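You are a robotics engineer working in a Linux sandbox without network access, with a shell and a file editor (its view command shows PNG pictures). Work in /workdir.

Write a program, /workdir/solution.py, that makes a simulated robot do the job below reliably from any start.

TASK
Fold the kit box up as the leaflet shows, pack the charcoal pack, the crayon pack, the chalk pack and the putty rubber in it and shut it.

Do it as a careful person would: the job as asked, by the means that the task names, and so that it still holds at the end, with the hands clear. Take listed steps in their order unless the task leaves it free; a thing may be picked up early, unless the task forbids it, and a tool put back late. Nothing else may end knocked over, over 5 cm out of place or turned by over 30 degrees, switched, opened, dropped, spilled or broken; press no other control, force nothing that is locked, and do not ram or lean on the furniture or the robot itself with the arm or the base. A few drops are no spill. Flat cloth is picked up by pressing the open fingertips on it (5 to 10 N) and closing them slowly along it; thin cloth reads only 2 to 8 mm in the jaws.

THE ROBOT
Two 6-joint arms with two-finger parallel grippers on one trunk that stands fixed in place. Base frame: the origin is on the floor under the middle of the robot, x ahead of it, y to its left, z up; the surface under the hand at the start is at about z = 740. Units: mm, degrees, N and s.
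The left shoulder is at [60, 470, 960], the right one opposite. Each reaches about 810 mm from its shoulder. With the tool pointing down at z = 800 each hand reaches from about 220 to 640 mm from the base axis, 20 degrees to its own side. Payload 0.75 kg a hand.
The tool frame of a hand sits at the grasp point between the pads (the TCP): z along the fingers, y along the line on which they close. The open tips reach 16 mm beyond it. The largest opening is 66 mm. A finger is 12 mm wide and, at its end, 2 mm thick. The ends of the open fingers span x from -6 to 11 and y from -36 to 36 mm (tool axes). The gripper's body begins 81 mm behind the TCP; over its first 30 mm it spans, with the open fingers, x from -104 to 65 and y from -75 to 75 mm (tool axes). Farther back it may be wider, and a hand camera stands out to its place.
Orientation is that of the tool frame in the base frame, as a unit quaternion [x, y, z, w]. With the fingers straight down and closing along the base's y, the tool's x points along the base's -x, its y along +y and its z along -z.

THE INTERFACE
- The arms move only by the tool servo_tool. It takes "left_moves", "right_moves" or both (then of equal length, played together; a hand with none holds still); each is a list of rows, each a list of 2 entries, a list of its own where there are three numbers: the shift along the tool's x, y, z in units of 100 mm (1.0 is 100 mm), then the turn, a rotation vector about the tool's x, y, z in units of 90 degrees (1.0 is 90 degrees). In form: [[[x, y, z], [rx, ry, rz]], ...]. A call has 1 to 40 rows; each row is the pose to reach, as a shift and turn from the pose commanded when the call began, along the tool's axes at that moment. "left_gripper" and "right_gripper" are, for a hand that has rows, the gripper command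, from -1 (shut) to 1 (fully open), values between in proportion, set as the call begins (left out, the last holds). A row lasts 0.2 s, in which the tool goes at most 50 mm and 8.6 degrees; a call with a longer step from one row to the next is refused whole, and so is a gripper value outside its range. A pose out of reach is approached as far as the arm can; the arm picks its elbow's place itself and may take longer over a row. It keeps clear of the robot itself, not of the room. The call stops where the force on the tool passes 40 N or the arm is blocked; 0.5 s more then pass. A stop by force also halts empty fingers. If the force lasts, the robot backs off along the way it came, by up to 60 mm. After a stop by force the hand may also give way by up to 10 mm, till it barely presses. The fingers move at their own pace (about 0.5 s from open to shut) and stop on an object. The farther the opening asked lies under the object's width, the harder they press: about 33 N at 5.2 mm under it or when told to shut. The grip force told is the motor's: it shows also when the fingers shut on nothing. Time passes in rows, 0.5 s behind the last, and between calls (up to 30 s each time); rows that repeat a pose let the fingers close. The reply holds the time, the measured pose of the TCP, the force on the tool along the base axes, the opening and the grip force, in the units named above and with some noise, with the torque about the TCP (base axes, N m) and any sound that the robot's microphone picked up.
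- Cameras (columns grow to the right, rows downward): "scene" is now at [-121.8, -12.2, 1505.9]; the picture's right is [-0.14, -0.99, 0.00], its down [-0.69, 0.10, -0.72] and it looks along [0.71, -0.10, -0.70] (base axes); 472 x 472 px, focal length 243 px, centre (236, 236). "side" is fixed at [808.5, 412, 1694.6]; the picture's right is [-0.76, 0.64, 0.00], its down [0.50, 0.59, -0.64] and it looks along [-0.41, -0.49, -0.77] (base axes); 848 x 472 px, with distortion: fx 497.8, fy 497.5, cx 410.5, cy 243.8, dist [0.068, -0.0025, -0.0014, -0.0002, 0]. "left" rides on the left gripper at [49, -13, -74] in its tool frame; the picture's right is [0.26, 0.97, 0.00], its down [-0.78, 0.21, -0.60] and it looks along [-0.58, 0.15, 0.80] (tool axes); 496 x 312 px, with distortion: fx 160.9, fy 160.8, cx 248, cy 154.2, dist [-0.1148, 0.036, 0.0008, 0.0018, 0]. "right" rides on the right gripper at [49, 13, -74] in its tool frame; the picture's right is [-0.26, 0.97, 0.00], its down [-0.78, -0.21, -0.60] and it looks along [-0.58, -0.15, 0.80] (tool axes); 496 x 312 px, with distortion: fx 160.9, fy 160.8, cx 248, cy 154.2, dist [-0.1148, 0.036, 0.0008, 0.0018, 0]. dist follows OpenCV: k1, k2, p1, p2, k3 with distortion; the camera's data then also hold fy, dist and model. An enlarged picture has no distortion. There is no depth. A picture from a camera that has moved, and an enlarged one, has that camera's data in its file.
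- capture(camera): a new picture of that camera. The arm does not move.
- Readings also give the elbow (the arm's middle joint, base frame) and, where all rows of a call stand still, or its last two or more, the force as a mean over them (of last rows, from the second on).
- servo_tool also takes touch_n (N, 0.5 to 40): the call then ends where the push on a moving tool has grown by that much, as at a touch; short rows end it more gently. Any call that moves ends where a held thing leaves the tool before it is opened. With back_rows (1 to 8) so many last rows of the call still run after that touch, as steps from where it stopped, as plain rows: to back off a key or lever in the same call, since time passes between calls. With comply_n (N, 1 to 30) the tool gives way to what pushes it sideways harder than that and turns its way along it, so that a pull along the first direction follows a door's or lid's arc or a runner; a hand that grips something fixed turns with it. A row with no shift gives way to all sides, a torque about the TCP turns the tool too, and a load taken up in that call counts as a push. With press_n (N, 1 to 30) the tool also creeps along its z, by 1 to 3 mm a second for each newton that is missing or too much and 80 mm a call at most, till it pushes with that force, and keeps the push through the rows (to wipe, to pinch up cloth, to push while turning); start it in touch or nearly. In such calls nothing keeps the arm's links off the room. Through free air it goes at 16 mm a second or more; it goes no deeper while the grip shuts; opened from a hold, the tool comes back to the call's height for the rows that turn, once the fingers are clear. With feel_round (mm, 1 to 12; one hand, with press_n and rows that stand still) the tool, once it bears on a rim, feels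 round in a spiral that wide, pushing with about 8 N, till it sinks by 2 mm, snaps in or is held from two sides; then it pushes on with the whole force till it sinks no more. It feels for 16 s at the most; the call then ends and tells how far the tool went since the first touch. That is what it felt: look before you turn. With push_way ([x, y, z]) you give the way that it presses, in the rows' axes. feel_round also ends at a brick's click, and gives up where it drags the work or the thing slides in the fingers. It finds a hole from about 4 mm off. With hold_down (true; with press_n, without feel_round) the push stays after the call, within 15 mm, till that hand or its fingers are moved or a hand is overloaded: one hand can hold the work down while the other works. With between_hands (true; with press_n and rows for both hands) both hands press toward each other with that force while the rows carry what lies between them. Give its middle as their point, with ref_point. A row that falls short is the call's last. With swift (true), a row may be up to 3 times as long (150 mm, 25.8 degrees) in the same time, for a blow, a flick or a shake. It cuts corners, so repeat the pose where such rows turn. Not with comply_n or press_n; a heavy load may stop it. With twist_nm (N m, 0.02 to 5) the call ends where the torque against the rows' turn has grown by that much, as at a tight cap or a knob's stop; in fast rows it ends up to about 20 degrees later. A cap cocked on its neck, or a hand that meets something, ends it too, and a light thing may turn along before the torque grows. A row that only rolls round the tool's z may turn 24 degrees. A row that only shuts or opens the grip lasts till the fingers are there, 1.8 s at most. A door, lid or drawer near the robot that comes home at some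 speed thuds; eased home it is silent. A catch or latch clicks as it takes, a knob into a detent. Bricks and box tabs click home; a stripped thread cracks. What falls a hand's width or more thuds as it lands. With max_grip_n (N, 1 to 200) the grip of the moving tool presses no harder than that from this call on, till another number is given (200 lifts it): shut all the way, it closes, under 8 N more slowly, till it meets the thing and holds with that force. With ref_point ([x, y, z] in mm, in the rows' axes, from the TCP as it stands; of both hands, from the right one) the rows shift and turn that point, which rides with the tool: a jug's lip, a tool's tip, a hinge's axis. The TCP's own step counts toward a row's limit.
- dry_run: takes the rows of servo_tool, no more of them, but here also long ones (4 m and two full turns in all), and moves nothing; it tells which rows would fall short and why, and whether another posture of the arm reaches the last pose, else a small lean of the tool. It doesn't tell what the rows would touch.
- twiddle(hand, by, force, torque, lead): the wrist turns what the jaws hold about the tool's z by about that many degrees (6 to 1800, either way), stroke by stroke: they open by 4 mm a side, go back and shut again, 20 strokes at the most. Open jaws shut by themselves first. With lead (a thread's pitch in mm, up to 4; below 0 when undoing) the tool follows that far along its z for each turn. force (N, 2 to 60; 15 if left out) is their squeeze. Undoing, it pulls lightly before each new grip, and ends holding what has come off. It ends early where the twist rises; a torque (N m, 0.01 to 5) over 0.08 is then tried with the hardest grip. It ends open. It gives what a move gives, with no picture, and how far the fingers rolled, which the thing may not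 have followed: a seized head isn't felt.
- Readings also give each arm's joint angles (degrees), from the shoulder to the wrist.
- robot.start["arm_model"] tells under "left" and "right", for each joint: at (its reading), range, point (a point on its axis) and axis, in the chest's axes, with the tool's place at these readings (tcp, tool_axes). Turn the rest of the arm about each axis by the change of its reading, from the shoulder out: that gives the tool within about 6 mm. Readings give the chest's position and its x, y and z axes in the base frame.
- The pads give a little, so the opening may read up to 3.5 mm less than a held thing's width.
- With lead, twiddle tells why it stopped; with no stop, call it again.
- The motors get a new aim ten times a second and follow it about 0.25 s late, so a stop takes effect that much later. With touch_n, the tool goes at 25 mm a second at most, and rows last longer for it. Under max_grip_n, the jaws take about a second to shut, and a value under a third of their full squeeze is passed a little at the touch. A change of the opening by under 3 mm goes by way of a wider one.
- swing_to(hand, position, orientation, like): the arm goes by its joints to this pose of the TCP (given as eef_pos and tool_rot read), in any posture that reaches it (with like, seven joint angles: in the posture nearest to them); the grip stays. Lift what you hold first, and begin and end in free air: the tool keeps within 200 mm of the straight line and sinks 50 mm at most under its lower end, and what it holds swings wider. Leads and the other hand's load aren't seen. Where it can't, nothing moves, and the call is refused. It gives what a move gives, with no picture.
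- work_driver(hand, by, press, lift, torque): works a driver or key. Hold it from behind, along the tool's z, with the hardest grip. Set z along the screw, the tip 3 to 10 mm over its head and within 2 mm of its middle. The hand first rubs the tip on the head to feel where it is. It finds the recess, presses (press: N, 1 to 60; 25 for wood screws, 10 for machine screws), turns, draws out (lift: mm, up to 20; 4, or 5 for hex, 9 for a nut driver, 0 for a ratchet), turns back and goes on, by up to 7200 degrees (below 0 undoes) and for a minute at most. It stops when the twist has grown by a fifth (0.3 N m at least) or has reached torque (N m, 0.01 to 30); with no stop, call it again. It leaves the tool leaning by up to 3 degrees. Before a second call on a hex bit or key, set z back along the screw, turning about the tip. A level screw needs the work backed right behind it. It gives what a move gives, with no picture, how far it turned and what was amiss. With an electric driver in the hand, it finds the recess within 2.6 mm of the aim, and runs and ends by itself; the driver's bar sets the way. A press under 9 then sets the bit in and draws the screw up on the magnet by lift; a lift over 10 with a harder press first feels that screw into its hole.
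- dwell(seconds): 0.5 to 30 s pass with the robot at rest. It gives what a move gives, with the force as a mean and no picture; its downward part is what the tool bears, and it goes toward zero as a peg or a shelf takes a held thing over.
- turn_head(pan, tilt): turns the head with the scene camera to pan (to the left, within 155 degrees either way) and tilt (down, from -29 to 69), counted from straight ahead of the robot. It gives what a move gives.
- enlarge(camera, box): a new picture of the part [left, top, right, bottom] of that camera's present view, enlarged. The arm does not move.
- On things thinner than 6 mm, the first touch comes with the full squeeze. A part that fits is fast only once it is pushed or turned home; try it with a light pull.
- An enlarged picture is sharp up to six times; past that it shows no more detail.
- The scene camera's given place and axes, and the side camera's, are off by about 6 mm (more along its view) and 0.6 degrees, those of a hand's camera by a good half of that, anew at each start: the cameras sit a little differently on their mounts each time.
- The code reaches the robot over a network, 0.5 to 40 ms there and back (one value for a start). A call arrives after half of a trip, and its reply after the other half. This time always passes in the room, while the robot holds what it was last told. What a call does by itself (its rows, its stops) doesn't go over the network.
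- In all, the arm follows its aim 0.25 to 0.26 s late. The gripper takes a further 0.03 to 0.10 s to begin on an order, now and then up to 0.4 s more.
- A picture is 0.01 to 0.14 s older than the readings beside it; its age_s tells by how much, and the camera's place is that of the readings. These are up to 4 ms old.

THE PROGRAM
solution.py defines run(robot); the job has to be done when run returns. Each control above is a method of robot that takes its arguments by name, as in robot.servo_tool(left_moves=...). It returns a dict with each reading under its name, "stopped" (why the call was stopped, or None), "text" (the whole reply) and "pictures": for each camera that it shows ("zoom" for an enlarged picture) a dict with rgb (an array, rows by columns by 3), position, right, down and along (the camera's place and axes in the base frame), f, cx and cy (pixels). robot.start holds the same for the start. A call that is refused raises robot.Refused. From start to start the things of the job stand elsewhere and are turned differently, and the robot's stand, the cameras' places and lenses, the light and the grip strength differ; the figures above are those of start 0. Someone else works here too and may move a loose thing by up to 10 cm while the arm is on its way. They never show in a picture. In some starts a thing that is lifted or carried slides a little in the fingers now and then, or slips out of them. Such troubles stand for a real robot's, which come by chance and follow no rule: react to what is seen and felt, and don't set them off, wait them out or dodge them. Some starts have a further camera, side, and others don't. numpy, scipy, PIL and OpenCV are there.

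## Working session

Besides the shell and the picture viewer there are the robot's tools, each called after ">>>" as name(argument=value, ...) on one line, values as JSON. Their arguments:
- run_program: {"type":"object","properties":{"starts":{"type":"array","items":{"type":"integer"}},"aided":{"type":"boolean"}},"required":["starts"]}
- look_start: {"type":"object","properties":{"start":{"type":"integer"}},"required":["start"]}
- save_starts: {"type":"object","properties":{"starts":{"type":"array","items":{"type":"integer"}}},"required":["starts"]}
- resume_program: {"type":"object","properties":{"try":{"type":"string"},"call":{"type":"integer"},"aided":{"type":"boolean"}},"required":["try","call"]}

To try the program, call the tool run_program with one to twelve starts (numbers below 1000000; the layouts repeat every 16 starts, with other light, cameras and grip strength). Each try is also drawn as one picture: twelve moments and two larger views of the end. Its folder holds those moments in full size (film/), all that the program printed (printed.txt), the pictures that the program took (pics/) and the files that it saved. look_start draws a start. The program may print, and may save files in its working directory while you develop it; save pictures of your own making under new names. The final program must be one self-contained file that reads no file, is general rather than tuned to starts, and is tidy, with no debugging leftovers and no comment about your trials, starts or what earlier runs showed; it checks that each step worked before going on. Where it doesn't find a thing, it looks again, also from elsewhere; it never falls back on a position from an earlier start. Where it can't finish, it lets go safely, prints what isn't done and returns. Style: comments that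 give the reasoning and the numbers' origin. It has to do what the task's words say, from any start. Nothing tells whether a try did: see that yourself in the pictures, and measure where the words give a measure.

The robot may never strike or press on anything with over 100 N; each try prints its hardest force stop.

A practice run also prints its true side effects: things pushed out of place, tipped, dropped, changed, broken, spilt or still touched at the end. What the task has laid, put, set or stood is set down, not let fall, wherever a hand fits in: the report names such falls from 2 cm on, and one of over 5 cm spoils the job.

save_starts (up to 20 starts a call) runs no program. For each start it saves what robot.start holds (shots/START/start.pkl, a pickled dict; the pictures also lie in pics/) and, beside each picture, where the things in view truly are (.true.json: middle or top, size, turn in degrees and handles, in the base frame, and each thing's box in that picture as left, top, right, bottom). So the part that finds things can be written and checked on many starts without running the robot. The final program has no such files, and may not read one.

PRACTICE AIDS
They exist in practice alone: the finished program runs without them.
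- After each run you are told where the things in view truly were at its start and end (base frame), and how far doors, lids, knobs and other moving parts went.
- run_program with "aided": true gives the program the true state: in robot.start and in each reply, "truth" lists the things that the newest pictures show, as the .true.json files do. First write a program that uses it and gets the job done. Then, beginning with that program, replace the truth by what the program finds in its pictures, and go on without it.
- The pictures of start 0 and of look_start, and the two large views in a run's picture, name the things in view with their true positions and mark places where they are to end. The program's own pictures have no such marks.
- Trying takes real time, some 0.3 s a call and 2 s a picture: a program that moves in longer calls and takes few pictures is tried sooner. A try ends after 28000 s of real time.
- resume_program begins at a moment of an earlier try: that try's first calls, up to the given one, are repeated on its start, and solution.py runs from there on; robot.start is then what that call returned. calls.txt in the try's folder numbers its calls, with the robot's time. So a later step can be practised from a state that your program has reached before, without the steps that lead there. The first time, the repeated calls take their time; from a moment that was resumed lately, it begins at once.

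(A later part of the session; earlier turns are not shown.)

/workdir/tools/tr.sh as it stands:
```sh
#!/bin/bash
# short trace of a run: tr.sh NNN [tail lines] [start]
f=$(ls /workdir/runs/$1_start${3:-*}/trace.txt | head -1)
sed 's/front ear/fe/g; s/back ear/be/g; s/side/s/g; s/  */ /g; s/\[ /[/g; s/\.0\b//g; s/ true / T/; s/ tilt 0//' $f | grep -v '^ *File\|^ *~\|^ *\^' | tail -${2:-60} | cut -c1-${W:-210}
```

>>> resume_program(try="065_start4", call=230, aided=true)

```text
start 4: the program ran to its end; ended at 497 s after 40 calls; force stops 0; side effects: none; picture: runs/067_start4/film.png
truly, at the start (base frame, mm): kit box middle [412.0, 35.0, 741.0], turned -165.0 degrees; charcoal pack middle [512.0, 430.0, 749.0], turned -65.0 degrees; kit box inside top [413.0, 33.0, 743.0], turned -165.0 degrees; crayon pack middle [650.0, 365.0, 748.0], turned 138.0 degrees; chalk pack middle [631.0, -557.0, 750.0], turned 45.0 degrees; putty rubber middle [500.0, -499.0, 749.0], turned 42.0 degrees; kit box front wall middle [378.0, 158.0, 741.0], turned to -0.0 degrees (shut 90.0, open 0.0); kit box wall top middle [370.0, 187.0, 741.0], turned to -0.0 degrees (shut 90.0, open 0.0); kit box right lid wing middle [371.0, -241.0, 741.0], turned to 0.0 degrees (shut 90.0, open 0.0); kit box right back ear middle [328.0, -121.0, 741.0], turned to 0.0 degrees (shut 90.0, open 0.0); kit box inner wall middle [362.0, 215.0, 741.0], turned to 0.0 degrees (shut 90.0, open 0.0); kit box lid middle [479.0, -207.0, 741.0], turned to 0.0 degrees (shut 90.0, open 0.0); kit box left front ear middle [497.0, 190.0, 741.0], turned to -0.0 degrees (shut 90.0, open 0.0); kit box back wall middle [447.0, -89.0, 741.0], turned to -0.0 degrees (shut 90.0, open 0.0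); kit box right front ear middle [260.0, 125.0, 741.0], turned to -0.0 degrees (shut 90.0, open 0.0); kit box left side middle [531.0, 68.0, 741.0], turned to 0.0 degrees (shut 90.0, open 0.0)
truly, at the end (base frame, mm): kit box middle [428.0, 81.0, 741.0], turned 180.0 degrees; charcoal pack middle [512.0, 430.0, 749.0], turned -65.0 degrees; kit box inside top [428.0, 80.0, 743.0], turned 180.0 degrees; crayon pack middle [650.0, 365.0, 748.0], turned 138.0 degrees; chalk pack middle [631.0, -557.0, 750.0], turned 45.0 degrees; putty rubber middle [500.0, -499.0, 749.0], turned 42.0 degrees; kit box back wall middle [427.0, -47.0, 741.0], turned to 0.0 degrees (shut 90.0, open 0.0); kit box wall top middle [428.0, 180.0, 795.0], turned to 89.7 degrees (shut 90.0, open 0.0); kit box right back ear middle [322.0, -44.0, 768.0], turned to -16.1 degrees (shut 90.0, open 0.0); kit box right side middle [331.0, 82.0, 768.0], turned to 89.7 degrees (shut 90.0, open 0.0); kit box left side middle [524.0, 81.0, 768.0], turned to 90.0 degrees (shut 90.0, open 0.0); kit box left back ear middle [541.0, -41.0, 768.0], turned to -37.9 degrees (shut 90.0, open 0.0); kit box inner wall middle [428.0, 176.0, 768.0], turned to 89.6 degrees (shut 90.0, open 0.0); kit box front wall middle [428.0, 183.0, 768.0], turned to 89.5 degrees (shut 90.0, open 0.0); kit box right front ear middle [361.0, 180.0, 768.0], turned to 89.6 degrees (shut 90.0, open 0.0); kit box left front ear middle [496.0, 179.0, 768.0], turned to 89.6 degrees (shut 90.0, open 0.0)
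truly, parts that move: kit box front wall turns from 90 (shut) to 0 (open) degrees: -0 at the start, -0 to 90.5 on the way, 89.5 at the end; kit box wall top turns from 90 (shut) to 0 (open) degrees: -0 at the start, -0 to 96.3 on the way, 89.7 at the end; kit box right lid wing turns from 90 (shut) to 0 (open) degrees: 0 at the start, 0 to 0 on the way, 0 at the end; kit box right back ear turns from 90 (shut) to 0 (open) degrees: 0 at the start, -16.2 to 0 on the way, -16.1 at the end; kit box inner wall turns from 90 (shut) to 0 (open) degrees: 0 at the start, 0 to 111.5 on the way, 89.6 at the end; kit box lid turns from 90 (shut) to 0 (open) degrees: 0 at the start, -0.2 to 0 on the way, -0.2 at the end; kit box left front ear turns from 90 (shut) to 0 (open) degrees: -0 at the start, -0 to 90 on the way, 89.6 at the end; kit box back wall turns from 90 (shut) to 0 (open) degrees: -0 at the start, -0 to 3.9 on the way, 0 at the end
```

```bash
cd /workdir; tools/tr.sh 067 70 
```

```text
[232] l low 39: err [0. 0.8 2.6] F [8.6 -8.9 4.4] w 39.8 g 3.1 front=88.7 top=96.3 inner=50.1 box [427, 79, 741] -180 0
[234] l pinched: err [-2.2 1.5 5.5] F [-7.6 6.8 -0.1] w 9.3 g 22.7 front=90.5 top=69.1 inner=110.9 box [429, 78, 741] 180 0
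[236] l upright: err [-1.6 0.3 0.2] F [-10.4 8.4 -5.2] w 8.5 g 22.5 front=90 top=68.5 inner=111.5 box [428, 78, 741] 180 0
[238] l eased: err [-0.4 0.4 0.9] F [-6.9 4.8 -0.1] w 9.7 g 11.3 front=89.9 top=69.3 inner=109.4 box [428, 79, 741] 180 0
STOP 239 stopped in row 1 (left hand): the held thing left the tool; the commanded pose is now the measured one
[241] l down 10: err [4.1 -0.7 -9. ] F [3.3 -1.8 2.9] w 9.3 g 1.4 front=89.9 top=71.7 inner=108.4 box [427, 79, 741] 180 0
[243] l down 20: err [4.7 -0.5 -10.4] F [-4.9 5.2 11.2] w 9.4 g 1.7 front=89.8 top=74.4 inner=105.7 box [427, 79, 741] 180 0
[245] l up: err [4.3 0.2 -7.7] F [-2.4 3.4 -8.7] w 9.9 g 3.4 front=89.7 top=74 inner=105.1 box [426, 80, 745] 180 2
[247] l up: err [4.3 0.6 -8.5] F [-0.6 0.9 -11. ] w 9.9 g 2.2 front=89.8 top=74.3 inner=105.9 box [427, 79, 748] 180 4
[249] l down: err [5.2 -1. -9.4] F [2.5 -0.3 5.2] w 9.2 g 2.4 front=89.8 top=75 inner=105.3 box [426, 80, 741] 180 0
STOP 250 stopped in row 4 (left hand): the held thing left the tool; the commanded pose is now the measured one
[252] l down: err [3.6 -1.5 -5.3] F [4.3 -1.9 -3.7] w 9.5 g 1.7 front=89.7 top=79.4 inner=100.8 box [427, 80, 741] 180 0
[254] l opened: err [1.3 -0.6 -3.3] F [-0.4 0.8 -3.2] w 26.6 g 0 front=89.6 top=78.9 inner=100.2 box [427, 80, 741] 180 0
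[256] l out: err [0.7 -0.7 -2.9] F [1.5 -0.3 -5.1] w 66.1 g 0.1 front=89.6 top=78.9 inner=100.2 box [427, 81, 741] 180 0
TEXT 258 ['heard: click, click']
[260] l pressed 14: err [0.6 0.3 -0.8] F [2.1 -1.8 16.8] w 29.8 g 0 front=90.4 top=81.4 inner=97.7 box [427, 81, 741] 180 0
[262] l pressed 28: err [0.6 0.1 -1.7] F [-4.3 1.6 28.6] w 29.8 g 0.1 front=90.2 top=89.4 inner=89.8 box [427, 81, 741] 180 0
[264] l waited: err [0.6 -0. -1.7] F [-3.2 2.9 29. ] w 29.8 g 0 front=90.1 top=89.5 inner=89.7 box [427, 81, 741] 180 0
[266] l off: err [0.8 -0.3 -2.9] F [0.2 -1.3 -5.6] w 30.2 g 0.2 front=89.5 top=89.7 inner=89.6 box [427, 81, 741] 180 0
[270] update True box [426.3 81.7] -180 T[428, 81] 180 | s+ 90/90 | s- 92/90 | fe+ 90/90 | fe- 90/90 | be+ -16/-16 | be- -38/-38 | front 90/90 | top 90/90 | inner 90/90
== MARK 270 t=497 real=68 front
```

```bash
cd /workdir && ls && wc -l src/* tools/* && cat tools/build.sh && cat tools/x1.py
```

```text
__pycache__
log.pkl
old
pics
runs
shots
solution.py
src
start0
states.pkl
tools
views.pkl
   157 src/a_geom.py
   127 src/b_card.py
    56 src/c2_find.py
   228 src/c_see.py
    99 src/d2_look.py
   223 src/d_move.py
   155 src/e_job.py
   263 src/f_fold.py
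     2 tools/build.sh
    21 tools/common.py
   126 tools/dev.py
     5 tools/drawfit.py
    12 tools/e1.py
    14 tools/e10.py
    19 tools/e2.py
    21 tools/e3.py
    31 tools/e4.py
    29 tools/e5.py
    21 tools/e6.py
    42 tools/e7.py
    23 tools/e8.py
    19 tools/e9.py
    32 tools/feas.py
    22 tools/fitarm.py
    31 tools/fitj.py
    17 tools/fitviews.py
   127 tools/lib0.py
   167 tools/lib1.py
    10 tools/load.py
    48 tools/mock.py
    60 tools/mock2.py
    12 tools/mont.py
    20 tools/offline.py
     4 tools/tr.sh
   121 tools/vis.py
    67 tools/x1.py
    12 tools/x2.py
    10 tools/x3.py
    14 tools/x4.py
  2467 total
#!/bin/bash
cd /workdir; cat src/a_geom.py src/b_card.py src/c_see.py src/c2_find.py src/d_move.py src/d2_look.py src/e_*.py src/f_*.py $(ls src/[g-z]_*.py 2>/dev/null) "$@" > solution.py; python -m py_compile solution.py
def check(d, *names):
    n = d.n
    for k in names:
        if (d.true_angle(k) or (0, 0))[1] <= n:
            d.peek(np.mean([d.known.box.on(k, *c) for c in PANELS[k][3]], 0), 60)
    views = [d.picture(k.name) for k in d.hands]
    d.sync_truth(*[k for k in CREASES if (d.true_angle(k) or (0, 0))[1] > n and (k in names or abs(d.true_angle(k)[0]) > 2)])
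    t = d.truth['kit box']
    if np.linalg.norm(d.known.box.origin[:2] - t['centre'][:2]) > 8: d.known.place_box(*t['centre'][:2], t['yaw'], 3)
    if not d.update(views, (12, 8, 5, 3)): d.update(d.survey(d.hands[1], [d.known.box.at(0, 100)], 2), (20, 12, 8, 5, 3))
    d.mark(names[0])

def shift(d, *place):
    d.drag(*place); d.overview(); d.update([d.close_up(d.known.box.edges()[0])] + d.survey(d.hands[1], [d.known.box.at(0, 100)], 2), (20, 12, 8, 5, 3)); d.mark('moved')

def crack(d, name):
    for _ in range(3):
        d.crack(name); check(d, name)
        if d.known.box.angles[name] > 4: return
    raise Trouble('no crack')

def panel(d, name, wanted):
    crack(d, name); d.sweep(name, wanted); check(d, name, *[k for k in CREASES if PANELS[k][0] == name])

def ear(d, name, wanted):
    d.fold_ear(name, wanted); check(d, name, PANELS[name][0])


def seat(d, t=-8., z1=8., out=0.):
    box, hand, spot, names = d.known.box, d.hands[0], Pose(*d.spot), ['front', 'top', 'inner']
    inward = box.way(0, 1); flip = np.sign(hand.aim.R[:, 1] @ inward); u = box.local(hand.aim.p)[0]
    def pose(alpha, t, z1, push=(0, 0, 0)):
        tip = box.at(u, -93.2 + min(54 - z1, 51.6 * cosd(alpha)) * np.tan(np.radians(alpha)), z1); R = tilted(inward, t, flip)
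        off = box.at(u, -103, 54.6 if t < -4 else z1) - tip
        w = -off @ R[:, 1] * flip + .07 * min(off @ R[:, 2], 0)
        return tip_at(tip, R, flip * w / 2, push), w
    p, w = pose(30, t, z1)
    d.held_move(hand, spot, [p], w, step=8, max_grip_n=20); d.trace(hand, 'low %.0f' % w, names, True)
    d.held_move(hand, spot, [pose(a, t, z1)[0] for a in (22, 15, 7, 0, 0, 0, 0, 0)], 0, max_grip_n=200); d.trace(hand, 'pinched', names, True)
    d.held_move(hand, spot, [pose(0, 0, z1 + 6)[0]] * 3); d.trace(hand, 'upright', names, True)
    d.held_move(hand, spot, [pose(0, 0, z1 + 6)[0]] * 6, 9.3); d.trace(hand, 'eased', names, True)
    d.held_move(hand, spot, [pose(0, 0, z1 + 6, -10 * UP)[0]] * 4); d.trace(hand, 'down 10', names, True)
    d.held_move(hand, spot, [pose(0, 0, z1 + 6, -20 * UP)[0]] * 4); d.trace(hand, 'down 20', names, True)
    d.held_move(hand, spot, [pose(0, 0, 30)[0]] * 2, step=5); d.trace(hand, 'up', names, True)
    d.held_move(hand, spot, [pose(0, 0, 38)[0]] * 2, step=5); d.trace(hand, 'up', names, True)
    d.held_move(hand, spot, [pose(0, 0, 25, -10 * UP)[0]] * 2, step=5); d.trace(hand, 'down', names, True)
    d.held_move(hand, spot, [pose(0, 0, 10, -10 * UP)[0]] * 2, step=5); d.trace(hand, 'down', names, True)
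    d.held_move(hand, spot, [pose(0, 0, z1 + 2)[0]] * 3, 26); d.trace(hand, 'opened', names, True)
    d.held_move(hand, spot, [hand.aim] * 2 + [backed(hand.aim)], 66, step=20); d.trace(hand, 'out', names, True)


def press(d):
    box, hand, spot, names = d.known.box, d.hands[0], Pose(*d.spot), ['front', 'top', 'inner']
    R = min((tilted(box.way(1, 0), 0, f) for f in (1, -1)), key=lambda R: np.abs(arm_joints(1, box.at(0, -97, 70), R)[0] - hand.joints).max())
    top = tip_at(box.at(0, -96.5, 58), R)
    d.held_move(hand, spot, [shifted(top, 30 * UP)], 30, step=20)
    d.held_move(hand, spot, [top], step=10)
    for force in (14, 28):
        d.held_move(hand, spot, [top._replace(push=-force * UP)] * 4); d.trace(hand, 'pressed %d' % force, names, True)
    d.wait(5); d.trace(hand, 'waited', names, True)
    d.held_move(hand, spot, [top, shifted(top, 30 * UP)]); d.trace(hand, 'off', names, True)
    d.let_go(); check(d, 'front', 'top', 'inner')

@quiet
def run(robot):
    d = begin(robot, ('065', 230)) if robot.start['t'] else begin(robot)
    seat(d); press(d)
```

```bash
cd /workdir && cat src/a_geom.py src/b_card.py
```

```text
"""Folds the kit box, packs the four packs in it and shuts it.

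Lengths are in mm, angles in degrees, forces in N.  Positions are true ones in the base frame; the arms' readings
are corrected by a calibration that is made on the flat blank at the beginning.
"""
from collections import namedtuple
from copy import copy
from itertools import product

import cv2
import numpy as np
from scipy.optimize import least_squares
from scipy.spatial.transform import Rotation

TABLE = 740.
UP = np.array([0., 0., 1.])


class Trouble(Exception):
    """A step did not go as planned.  The hands withdraw and the step is planned anew from a fresh look."""


class NoWay(Trouble):
    """Something stands in a hand's way."""


def unit(v):
    v = np.asarray(v, float)
    return v / np.linalg.norm(v)


def sind(a):
    return np.sin(np.radians(a))


def cosd(a):
    return np.cos(np.radians(a))


def wrap(a, period=360.):
    return (a + period / 2) % period - period / 2


def turn(vector):
    """Rotation matrix of a rotation vector in degrees."""
    return Rotation.from_rotvec(np.radians(vector)).as_matrix()


def turn_of(R):
    return np.degrees(Rotation.from_matrix(R).as_rotvec())


def about_y(a):
    c, s = cosd(a), sind(a)
    return np.array([[c, 0, s], [0, 1, 0], [-s, 0, c]])


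def about_z(a):
    c, s = cosd(a), sind(a)
    return np.array([[c, -s, 0], [s, c, 0], [0, 0, 1]])


def tool_frame(z, y):
    """Tool orientation with the fingers along z, closing as nearly along y as they can."""
    z = unit(z)
    y = unit(y - np.dot(y, z) * z)
    return np.column_stack([np.cross(y, z), y, z])


# ---------------------------------------------------------------------------------------------------- the arms
# Link lengths and joint ranges (less a little) are those of robot.start["arm_model"]; the wrist is kept off its
# straight, singular posture.  "side" is +1 for the left arm and -1 for the right one, whose rolling joints count
# the other way round.
UPPER_ARM = np.array([59.55, 0., 300.])
FOREARM = 300.
WRIST_TO_TCP = 199.7
JOINT_RANGE = np.array([[-172, 172], [-102, 68], [4, 176], [-150, 150], [10, 122], [-168, 168.]])
STIFFNESS = np.array([8., 5.2, 7.5, 1.8, 3.4, 1.])   # N m per degree by which a joint trails its command


def shoulder(side):
    return np.array([60., 470. * side, 960.])


def arm_chain(side, q):
    """TCP, tool orientation, and each joint's axis and a point on it."""
    A = about_z(-side * q[0])
    B = A @ about_y(q[1])
    C = B @ about_y(q[2])
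    D = C @ about_z(-side * q[3])
    R = D @ about_y(q[4]) @ about_z(-side * q[5])
    s = shoulder(side)
    elbow = s + B @ UPPER_ARM
    wrist = elbow + FOREARM * C[:, 2]
    axes = np.array([-side * UP, A[:, 1], A[:, 1], -side * C[:, 2], D[:, 1], -side * R[:, 2]])
    return wrist + WRIST_TO_TCP * R[:, 2], R, axes, np.array([s, s, elbow, wrist, wrist, wrist])


def arm_joints(side, p, R):
    """Joint angles for a pose with the wrist bent down, and their margin to the ends of range and reach."""
    w = p - WRIST_TO_TCP * R[:, 2] - shoulder(side)
    upper, kink = np.linalg.norm(UPPER_ARM), np.degrees(np.arctan2(UPPER_ARM[0], UPPER_ARM[2]))
    reach = np.linalg.norm(w)
    bend = np.degrees(np.arccos(np.clip((reach ** 2 - upper ** 2 - FOREARM ** 2) / (2 * upper * FOREARM), -1, 1)))
    pan = np.degrees(np.arctan2(w[1], w[0]))
    lift = np.degrees(np.arctan2(np.hypot(w[0], w[1]), w[2])
                      - np.arctan2(FOREARM * sind(bend), upper + FOREARM * cosd(bend)))
    M = (about_z(pan) @ about_y(lift + bend)).T @ R
    q = np.r_[-side * pan, lift - kink, bend + kink, np.degrees(
        [-side * np.arctan2(M[1, 2], M[0, 2]), np.arccos(np.clip(M[2, 2], -1, 1)),
         -side * np.arctan2(M[2, 1], -M[2, 0])])]
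    # The last 10 mm of reach leave the elbow nearly straight; 3 mm of reach count as a degree.
    return q, min(np.min(q - JOINT_RANGE[:, 0]), np.min(JOINT_RANGE[:, 1] - q), (596 - reach) / 3)


def joint_load(side, q):
    """Degrees by which gravity pulls each joint off its command, and half the play that its friction leaves.

    The factors (degrees per metre of lever) were fitted to readings against commands in free air.
    """
    _, R, axes, at = arm_chain(side, q)
    elbow, wrist = at[2], at[3]
    hand = wrist + 100 * R[:, 2]

    def lever(i, point):
        d = point - at[i]
        return (axes[i, 1] * d[0] - axes[i, 0] * d[1]) / 1000

    sag = np.array([0, .32 * lever(1, elbow) + 1.23 * lever(1, wrist) + 1.46 * lever(1, hand),
                    .28 * lever(2, wrist) + 1.07 * lever(2, hand), 4.3 * lever(3, hand), 2.1 * lever(4, hand), 0])
    return sag, np.array([.16, .28 + 1.7 * abs(lever(1, hand)), .42, .17, .28, .18])


def fingertip(y=0.):
    """Middle of a fingertip's end in the tool frame; y is half the opening, signed for the finger meant."""
    return np.array([2.5, y, 16.])


FINGER = ((2, 10, 6), (4, -8, 12), (8, -35, 19), (12, -65, 25))     # spheres: outward of the pad, along z, radius


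def hand_spheres(side, p, R, opening):
    """Centres and radii of spheres that cover the gripper (the interface gives its size) and the forearm."""
    y = opening / 2
    parts = np.array([[0, s * (y + d), z, r] for s in (1, -1) for d, z, r in FINGER]
                     + [[0, 50, -100, 27], [0, -50, -100, 27], [0, 0, -108, 38], [48, 0, -82, 22], [-76, 0, -108, 32],
                        [-42, 0, -118, 30], [0, 0, -155, 42], [0, 0, -200, 40]], float)
    at = arm_chain(side, arm_joints(side, p, R)[0])[3]
    forearm = [at[3] + (at[2] - at[3]) * k for k in (.2, .4, .6, .8, 1)]
    return np.vstack([p + parts[:, :3] @ R.T, forearm]), np.r_[parts[:, 3], [38] * 5]


def gap_between(a, b):
    """Gap between the spheres of two arms, less the 18 mm that the robot itself keeps between them."""
    return np.min(np.linalg.norm(a[0][:, None] - b[0], axis=2) - a[1][:, None] - b[1]) - 18


# ---------------------------------------------------------------------------------------------------- the blank
# Box axes: the origin lies on the table under the middle of the base, v runs toward the lid, u across.
# The outlines were measured on pictures of the flat blank.
HALF = 1.5                                           # half the card's thickness


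def mirrored(outline):
    return [(-u, v) for u, v in outline[::-1]]


def both_halves(outline):
    return outline + mirrored(outline)


SIDE = [(96.5, -98.5), (149.6, -98.5), (149.6, 98.5), (96.5, 98.5)]
BACK_EAR = [(100.2, 98.2), (147.9, 98.2), (147.9, 138.2), (137.9, 157.9), (100.2, 157.9)]
FRONT_EAR = [(u, -v) for u, v in BACK_EAR[::-1]]
WING = [(91.9, 160), (102, 162.1), (110.3, 168.2), (119.4, 178.1), (127.7, 191.3), (137, 208.7), (137, 323.5),
        (91.9, 340.5)]
# name: (panel that it hangs on, a point of its crease, way from the crease to its free edge, outline)
PANELS = {
    'base': (None, None, None, both_halves([(96.5, -101.5), (96.5, 101.5)])),
    'side+': ('base', (96.5, 0), (1, 0), SIDE),
    'side-': ('base', (-96.5, 0), (-1, 0), mirrored(SIDE)),
    'front ear+': ('side+', (124, -98.2), (0, -1), FRONT_EAR),
    'front ear-': ('side-', (-124, -98.2), (0, -1), mirrored(FRONT_EAR)),
    'back ear+': ('side+', (124, 98.2), (0, 1), BACK_EAR),
    'back ear-': ('side-', (-124, 98.2), (0, 1), mirrored(BACK_EAR)),
    'front': ('base', (0, -101.5), (0, -1), both_halves([(97.9, -154.6), (97.9, -101.5)])),
    'top': ('front', (0, -154.6), (0, -1), both_halves([(93.7, -161.4), (93.7, -154.6)])),
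    'inner': ('top', (0, -161.4), (0, -1), both_halves(
        [(34.6, -213), (36.8, -216), (68.4, -216), (70.3, -213), (90.5, -213), (93.7, -161.4)])),
    'back': ('base', (0, 101.5), (0, 1), both_halves([(96.5, 101.5), (96.5, 154.6)])),
    'lid': ('back', (0, 154.6), (0, 1), both_halves([(91.9, 154.6), (91.9, 347.6)])),
    'wing+': ('lid', (91.9, 266), (1, 0), WING),
    'wing-': ('lid', (-91.9, 266), (-1, 0), mirrored(WING)),
    'flap': ('lid', (0, 347.6), (0, 1), both_halves([(86.5, 347.6), (75.5, 392.6)])),
}
NAMES = list(PANELS)
CREASES = NAMES[1:]


def edge_points():
    """Points every 5 mm round all panels: their panel's number, flat position and outward direction."""
    found = []
    for i, (_, _, _, outline) in enumerate(PANELS.values()):
        corners = np.array(outline, float)
        for a, b in zip(corners, np.roll(corners, -1, 0)):
            count, along = int(np.linalg.norm(b - a) / 5), unit(b - a)
            found += [[i, *(a + (b - a) * (j + .5) / count), 0, along[1], -along[0], 0] for j in range(count)]
    found = np.array(found)
    return found[:, 0].astype(int), found[:, 1:4], found[:, 4:]


def half_planes(outline):
    """Outward directions and distances of the sides of an outline's hull, repeated to make eight of them."""
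    hull = cv2.convexHull(np.float32(outline))[:, 0].astype(float)
    along = np.roll(hull, -1, 0) - hull
    outward = np.c_[along[:, 1], -along[:, 0]] / np.linalg.norm(along, axis=1)[:, None]
    return np.resize(outward, (8, 2)).T, np.resize(np.sum(outward * hull, 1), (1, 8))


def hangs_on(name, crease):
    return name is not None and (name == crease or hangs_on(PANELS[name][0], crease))


EDGE_PANEL, EDGE_POINT, EDGE_OUTWARD = edge_points()
OUTWARD, LIMIT = (np.array(part) for part in zip(*(half_planes(panel[3]) for panel in PANELS.values())))
MOVED_BY = np.array([[hangs_on(name, crease) for crease in CREASES] for name in NAMES])


class Box:
    """The blank at some place with its creases at some angles (0 flat, 90 as in the shut box)."""

    def __init__(self, x, y, yaw, angles):
        self.origin, self.yaw, self.axes = np.array([x, y, TABLE]), yaw, about_z(yaw)
        self.angles = {name: angles.get(name, 0.) for name in CREASES}
        # For each panel, rotation and shift from flat box coordinates to the base frame.
        self.frames = {'base': (self.axes, self.origin + HALF * UP)}
        for name in CREASES:
            parent, point, (du, dv), _ = PANELS[name]
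            fold, point = turn(np.array([dv, -du, 0]) * self.angles[name]), np.r_[point, 0.]
            R, t = self.frames[parent]
            self.frames[name] = R @ fold, t + R @ (point - fold @ point)
        self.turns, self.shifts = (np.array(part) for part in zip(*self.frames.values()))

    def but(self, angles):
        return Box(*self.origin[:2], self.yaw, {**self.angles, **angles})

    def at(self, u, v, z=0.):
        return self.origin + self.axes @ [u, v, z]

    def way(self, u, v, z=0.):
        return self.axes @ [u, v, z]

    def local(self, point):
        return (point - self.origin) @ self.axes

    def on(self, name, u, v, z=0.):
        """Where the point of a panel now is that lies at (u, v), z over the card's middle, in the flat blank."""
        R, t = self.frames[name]
        return t + R @ [u, v, z]

    def crease(self, name):
        """A point of the crease, the way in which the panel runs when flat, and the way in which it folds."""
        parent, point, way, _ = PANELS[name]
        R = self.frames[parent][0]
        return self.on(parent, *point), R @ np.r_[way, 0.], R[:, 2]

    def edges(self):
        """The edge points with their outward directions and their panels' normals."""
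        R, t = self.turns[EDGE_PANEL], self.shifts[EDGE_PANEL]
        return np.einsum('nij,nj->ni', R, EDGE_POINT) + t, np.einsum('nij,nj->ni', R, EDGE_OUTWARD), R[:, :, 2]

    def first_hit(self, eye, rays):
        """For each ray, the multiple of its length at which it first meets a panel (infinite if it meets none)."""
        start, ways = (eye - self.shifts[:, None]) @ self.turns, rays @ self.turns
        far = -start[..., 2] / np.where(np.abs(ways[..., 2]) < 1e-9, 1e-9, ways[..., 2])
        inside = np.all((start[..., :2] + far[..., None] * ways[..., :2]) @ OUTWARD < LIMIT, 2)
        return np.min(np.where(inside & (far > 0), far, np.inf), 0)

    def gaps(self, spheres):
        """Gaps between the panels (rows) and spheres (columns)."""
        flat = (spheres[0] - self.shifts[:, None]) @ self.turns
        beside = np.maximum(np.max(flat[..., :2] @ OUTWARD - LIMIT, 2), 0)
        return np.hypot(beside, flat[..., 2]) - spheres[1] - HALF
```

```bash
cd /workdir && cat src/c_see.py src/c2_find.py
```

```text
# ---------------------------------------------------------------------------------------------------- seeing
# One vector holds all that is estimated from pictures.  For each arm: six joint zeros, then shift and turn of its
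# camera on the gripper.  Then shift and turn of the scene camera, x, y and yaw of the box, and its crease angles.
ARM_AT = {'left': 0, 'right': 12}
SCENE_AT, BOX_AT, CREASE_AT = 24, 30, 33
# Spreads to begin with, from the errors that the interface names; the wrist's zeros are the least sure.
SPREAD = np.r_[[1.2, 1.2, 1.2, 3, 2, 3, 4, 4, 4, .2, .2, .2] * 2, [5] * 3, [.5] * 3, 10, 10, 3, [.3] * len(CREASES)]
FLEX = np.array([0, 0, .4, 0, 0, 0])                 # what the links bend, as a share of the joints' sag
CARD_OVER_TABLE = .39                                # the card's warmth less the blue table's, in any light


def true_joints(side, q, zero):
    return q + zero + FLEX * joint_load(side, q)[0]


def sample(image, uv):
    grid = np.float32(np.clip(uv, -9, 9999).reshape(len(uv), -1, 2))
    return cv2.remap(image, grid[..., 0], grid[..., 1], cv2.INTER_LINEAR).reshape(uv.shape[:-1] + image.shape[2:])


class View:
    """A picture, freed of distortion, with its camera as the robot tells it."""

    def __init__(self, camera, picture, joints, spheres):
        self.camera, self.joints, self.spheres = camera, joints, spheres
        self.rgb, self.f = picture['rgb'], picture['f']
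        self.centre = np.array([picture['cx'], picture['cy']]) - .5
        if 'dist' in picture:
            lens = np.array([[self.f, 0, self.centre[0]], [0, picture['fy'], self.centre[1]], [0, 0, 1]])
            border = np.array([60, 30])              # straightening a wide lens spreads the picture
            self.centre = self.centre + border
            plain = np.array([[self.f, 0, self.centre[0]], [0, self.f, self.centre[1]], [0, 0, 1]])
            size = tuple(int(n) for n in np.array(self.rgb.shape[1::-1]) + 2 * border)
            maps = cv2.initUndistortRectifyMap(lens, np.array(picture['dist'], float), None, plain, size, cv2.CV_32FC1)
            self.rgb = cv2.remap(self.rgb, *maps, cv2.INTER_LINEAR)
        self.size = np.array(self.rgb.shape[1::-1])
        left, _, right = np.linalg.svd(np.column_stack([picture['right'], picture['down'], picture['along']]))
        self.told = np.array(picture['position'], float), left @ right
        smooth = cv2.GaussianBlur(np.float32(self.rgb), (0, 0), .6)
        red, green, blue = cv2.split(smooth)
        self.warmth = (red - blue) / (red + blue + 16)
        self.green = (2 * green - red - blue) / (2 * green + red + blue + 32)
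        self.light = np.log(smooth.mean(2) + 8)
        # The colour cast differs between cameras, so the card's warmth is taken from the table's middle in the picture.
        spots = np.array(list(product(range(230, 570, 8), range(-400, 400, 8), [TABLE])))
        warm = sample(self.warmth, self.pixels(self.told, spots))
        self.card = np.percentile(warm[warm > .13], 60) if np.sum(warm > .13) > 30 else .27

    def pose(self, state):
        """The camera's true place and axes according to a state."""
        eye, axes = self.told
        if self.camera == 'scene':
            return eye + state[SCENE_AT:SCENE_AT + 3], turn(state[SCENE_AT + 3:SCENE_AT + 6]) @ axes
        arm, side = state[ARM_AT[self.camera]:][:12], 1 if self.camera == 'left' else -1
        p0, R0 = arm_chain(side, self.joints)[:2]
        p, R = arm_chain(side, true_joints(side, self.joints, arm[:6]))[:2]
        return p + R @ ((eye - p0) @ R0 + arm[6:9]), R @ turn(arm[9:]) @ R0.T @ axes

    def moved(self, joints, spheres):
        """This hand camera's view as it would be from other joint readings, for planning (the picture is the old one)."""
        side, view = 1 if self.camera == 'left' else -1, copy(self)
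        (p0, R0), (p, R) = arm_chain(side, self.joints)[:2], arm_chain(side, joints)[:2]
        view.joints, view.spheres = joints, spheres
        view.told = p + R @ R0.T @ (self.told[0] - p0), R @ R0.T @ self.told[1]
        return view

    def unknowns(self):
        return range(SCENE_AT, BOX_AT) if self.camera == 'scene' else range(ARM_AT[self.camera], ARM_AT[self.camera] + 12)

    def pixels(self, pose, points):
        seen = (points - pose[0]) @ pose[1]
        return self.centre + self.f * seen[..., :2] / np.maximum(seen[..., 2:], 1e-3)

    def rays(self, pose, pixels):
        """Rays through pixels, scaled to a depth of 1 mm."""
        return np.c_[(pixels - self.centre) / self.f, np.ones(len(pixels))] @ pose[1].T

    def hidden(self, pose, points):
        """Which points the arms may hide."""
        centres, radii = self.spheres[0] - pose[0], self.spheres[1]
        apart = np.linalg.norm(centres, axis=1)
        sight = points - pose[0]
        far = np.linalg.norm(sight, axis=1)[:, None]
        along = sight @ centres.T / far
        return np.any((apart > 1.3 * radii) & (along > 0) & (along < far) & (apart ** 2 - along ** 2 < radii ** 2), 1)


def box_of(state):
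    return Box(*state[BOX_AT:CREASE_AT], dict(zip(CREASES, state[CREASE_AT:])))


class Outline:
    """The box's edge points that a view should show, each with the line of pixels across it."""

    def __init__(self, view, pose, box):
        points, outward, normal = box.edges()
        depth = (points - pose[0]) @ pose[1][:, 2]
        middle = view.pixels(pose, points)
        along = view.pixels(pose, points + np.cross(normal, outward)) - middle
        across = np.c_[along[:, 1], -along[:, 0]] / np.maximum(np.linalg.norm(along, axis=1), 1e-6)[:, None]
        across *= np.sign(np.sum(across * (view.pixels(pose, points + outward) - middle), 1) + 1e-9)[:, None]
        # Of the card's two faces, the one that lies farther out in the picture makes the outline.
        thick = np.sum(across * (view.pixels(pose, points + HALF * normal) - middle), 1)
        face = np.where(thick > 0, HALF, -HALF)
        pixel = middle + np.abs(thick)[:, None] * across
        keep = np.nonzero((depth > 25) & np.all((pixel > 3) & (pixel < view.size - 4), 1)
                          & ~view.hidden(pose, points))[0]
        step = np.clip(5 * view.f / depth[keep], 3, 8)[:, None] * across[keep]
        own, near, far = (box.first_hit(pose[0], view.rays(pose, p)) - depth[keep]
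                          for p in (middle[keep] - .3 * step, pixel[keep] + .4 * step, pixel[keep] + step))
        free = (own > -12) & (np.minimum(near, far) > 12) & (np.isinf(near) == np.isinf(far))
        self.index = i = keep[free]
        self.on_table = np.isinf(far[free])
        self.face, self.pixel, self.across, self.found = face[i], pixel[i], across[i], pixel[i]
        self.cut = np.where(np.sum(outward[i] * (pose[0] - points[i]), 1) > 0, 2 * np.abs(thick[i]), 0)

    def evidence(self, view, offsets):
        """How much the picture looks like the edge at each of these half-pixel offsets across it."""
        steps = np.arange(offsets[0] - 4, offsets[-1] + 4.1, .5)
        line = self.pixel[:, None] + steps[None, :, None] * self.across[:, None]
        warmth, light = sample(view.warmth, line), sample(view.light, line)
        k = np.arange(len(offsets)) + 8

        def mean(profile, first, last):
            total = np.c_[np.zeros(len(profile)), np.cumsum(profile, 1)]
            return (total[:, k + last + 1] - total[:, k + first]) / (last - first + 1)

        # Card inside and blue table outside; the robot is neither, but grey.
        inside, outside = mean(warmth, -8, -3) - view.card, mean(warmth, 3, 8) - view.card
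        fits = (inside > -.14) & (outside < -.8 * CARD_OVER_TABLE) & (mean(light, 3, 8) > np.log(24))
        against_table = np.where(fits, (mean(warmth, -3, -1) - mean(warmth, 1, 3)) / CARD_OVER_TABLE, 0)
        return np.where(self.on_table[:, None], against_table, 0)

    def match(self, view, reach):
        """Looks for each edge point within reach pixels, and keeps those that are found."""
        self.wanted = self.index
        if not len(self.index):
            return
        offsets = np.arange(-reach, reach + .1, .5)
        score = self.evidence(view, offsets)
        best = np.argmax(score * (1 - .4 * (offsets / reach) ** 2), 1)
        rows, j = np.arange(len(best)), np.clip(best, 1, len(offsets) - 2)
        a, b, c = score[rows, j - 1], score[rows, j], score[rows, j + 1]
        shift = offsets[j] + .5 * np.clip(.5 * (a - c) / np.minimum(a - 2 * b + c, -1e-6), -1, 1)
        good = (j == best) & (b > .12)
        self.found = self.pixel + shift[:, None] * self.across
        self.keep(good)

    def keep(self, which):
        self.index, self.face, self.across, self.found = (
            values[which] for values in (self.index, self.face, self.across, self.found))


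def equations(view, outline, state, scale):
    """Normal equations for the state from one view, and the misses in pixels.  Misses beyond scale count little."""
    pose, box = view.pose(state), box_of(state)
    points, _, normal = box.edges()
    points = points[outline.index] + outline.face[:, None] * normal[outline.index]
    miss = np.sum(outline.across * (view.pixels(pose, points) - outline.found), 1)
    seen = (points - pose[0]) @ pose[1]
    # Change of the miss per mm that the point moves.
    slope = (np.c_[outline.across, -np.sum(outline.across * seen[:, :2], 1) / seen[:, 2]]
             * (view.f / seen[:, 2:])) @ pose[1].T
    by_camera = -np.c_[slope, np.radians(np.cross(points - pose[0], slope))]
    J = np.zeros((len(miss), len(state)))
    for i in view.unknowns():
        moved = view.pose(state + .01 * (np.arange(len(state)) == i))
        J[:, i] = by_camera @ np.r_[moved[0] - pose[0], turn_of(moved[1] @ pose[1].T)] / .01
    J[:, BOX_AT:CREASE_AT] = np.c_[slope[:, :2], np.radians(np.cross(points - box.origin, slope)[:, 2])]
    for i, name in enumerate(CREASES):
        point, out, up = box.crease(name)
        J[:, CREASE_AT + i] = (np.radians(np.cross(points - point, slope) @ np.cross(out, up))
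                               * MOVED_BY[EDGE_PANEL[outline.index], i])
    weight = 1 / (1 + (miss / scale) ** 2) ** 2 / (1.5 * scale) ** 2
    # Each picture has a small pose error of its own (play in the joints), which no number of edge points averages out.
    own = np.array([.3] * 3 + [.02] * 3 if view.camera == 'scene' else [.7] * 3 + [.15] * 3)
    shared = J.T @ (weight[:, None] * by_camera)
    takes = shared @ np.linalg.inv(by_camera.T @ (weight[:, None] * by_camera) + np.diag(own ** -2))
    return (J.T @ (weight[:, None] * J) - takes @ shared.T,
            J.T @ (weight * miss) - takes @ (by_camera.T @ (weight * miss)), miss)


class Estimate:
    """The state with its covariance; each look at the box corrects both (an iterated Kalman update)."""

    def __init__(self):
        self.state, self.cov = np.zeros(len(SPREAD)), np.diag(SPREAD ** 2)
        self.built = None, None

    @property
    def box(self):
        if not np.array_equal(self.built[0], self.state):
            self.built = self.state.copy(), box_of(self.state)
        return self.built[1]

    def suppose(self, index, value, spread):
        """Forgets what was known of one unknown."""
        self.cov[index], self.cov[:, index] = 0, 0
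        self.state[index], self.cov[index, index] = value, spread ** 2

    def place_box(self, x, y, yaw, spread=10.):
        for i, (value, s) in enumerate(((x, spread), (y, spread), (yaw, spread / 3))):
            self.suppose(BOX_AT + i, value, s)

    def set_crease(self, name, angle, spread=10.):
        self.suppose(CREASE_AT + CREASES.index(name), angle, spread)

    def promise(self, view):
        """The information that a view is expected to give.  Edges before card show less well than before the table."""
        outline = Outline(view, view.pose(self.state), self.box)
        outline.keep(outline.on_table | (outline.index % 4 == 0))
        return equations(view, outline, self.state, 1.5)[0]

    def fit(self, views, reaches):
        """State and covariance that fit the views, and for each view the edge points wanted and those that fit."""
        state, known = self.state.copy(), np.linalg.inv(self.cov)
        for reach in reaches:
            outlines = [Outline(view, view.pose(state), box_of(state)) for view in views]
            for view, outline in zip(views, outlines):
                outline.match(view, reach)
            for scale in (max(reach / 2.5, 1), max(reach / 5, .8)):
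                parts = [equations(view, outline, state, scale) for view, outline in zip(views, outlines)]
                information = known + sum(part[0] for part in parts)
                state -= np.linalg.solve(information, known @ (state - self.state) + sum(part[1] for part in parts))
        return state, np.linalg.inv(information), [
            (outline.wanted, outline.index[np.abs(part[2]) < 1.8]) for outline, part in zip(outlines, parts)]


# ---------------------------------------------------------------------------------------------------- finding
CELL = 4.                                            # mm per cell of the table's map
MAP_X, MAP_Y = np.arange(60, 900, CELL), np.arange(-800, 800, CELL)


def table_map(view, pose):
    """Warmth (less the card's), greenness and lightness of the picture, laid on the table's plane."""
    spots = np.dstack([*np.meshgrid(MAP_X, MAP_Y, indexing='ij'), np.full((len(MAP_X), len(MAP_Y)), TABLE)])
    pixels = view.pixels(pose, spots)
    return sample(view.warmth, pixels) - view.card, sample(view.green, pixels), sample(view.light, pixels)


def find_box(view, pose, box, yaws):
    """Position and yaw at which the box's shadow, as cast from the camera, best covers the card in the picture."""
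    warmth, green, light = table_map(view, pose)
    table = warmth < -.8 * CARD_OVER_TABLE
    card = (np.abs(warmth) < .1) & (np.abs(green - .01) < .06) & (light > np.median(light[table]) - .5)
    half = int(430 / CELL)
    votes = cv2.copyMakeBorder(np.float32(card) - np.float32(table), *[half] * 4, cv2.BORDER_CONSTANT)
    best = -np.inf, None
    for yaw in yaws:
        shape, trial = np.zeros((2 * half + 1,) * 2, np.uint8), Box(*box.origin[:2], yaw, box.angles)
        for name, (_, _, _, outline) in PANELS.items():
            rays = np.array([trial.on(name, *corner) for corner in outline]) - pose[0]
            corners = (pose[0] + rays * (TABLE - pose[0][2]) / rays[:, 2:] - trial.origin)[:, 1::-1] / CELL + half
            cv2.fillPoly(shape, [np.int32(np.round(corners * 16))], 1, shift=4)
        # Card counts inside the shape, table in a band round it.
        score = cv2.matchTemplate(votes, np.float32(2. * shape - cv2.dilate(shape, np.ones((15, 15)))), cv2.TM_CCORR)
        i, j = np.unravel_index(np.argmax(score), score.shape)
        best = max(best, (score[i, j] / shape.sum(), (MAP_X[i], MAP_Y[j], yaw)), key=lambda found: found[0])
    return best


def find_leaflet(view, pose):
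    """Middle of the leaflet's foot and the way into it: the near border of the pale patch behind the work."""
    warmth, green, light = table_map(view, pose)
    table = warmth < -.8 * CARD_OVER_TABLE
    pale = (warmth > -.27) & (warmth < -.08) & (np.abs(green) < .05) & (light > np.median(light[table]))
    pale &= (MAP_X > 480)[:, None] & (np.abs(MAP_Y) < 480)
    pale = cv2.morphologyEx(np.uint8(pale), cv2.MORPH_OPEN, np.ones((4, 4)))
    pale = cv2.morphologyEx(pale, cv2.MORPH_CLOSE, np.ones((9, 9)))
    near = np.where(pale.any(0), MAP_X[pale.argmax(0)], np.inf)
    columns = np.nonzero(near < 780)[0]
    best = np.zeros(0, int)
    for a, b in product(columns[::4], repeat=2):
        if 80 < MAP_Y[b] - MAP_Y[a] < 420 and abs(near[b] - near[a]) < .5 * (MAP_Y[b] - MAP_Y[a]):
            off = near[columns] - near[a] - (near[b] - near[a]) * (columns - a) / (b - a)
            if np.sum(np.abs(off) < 7) > len(best) and np.mean(off < -15) < .1:
                best = columns[np.abs(off) < 7]
    if len(best) < 150 / CELL:
        return None
    slope, x = np.polyfit(MAP_Y[best], near[best], 1)
    y = np.mean(np.percentile(MAP_Y[best], [3, 97]))
    return np.array([x + slope * y, y, TABLE]), unit([1, -slope, 0])
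```

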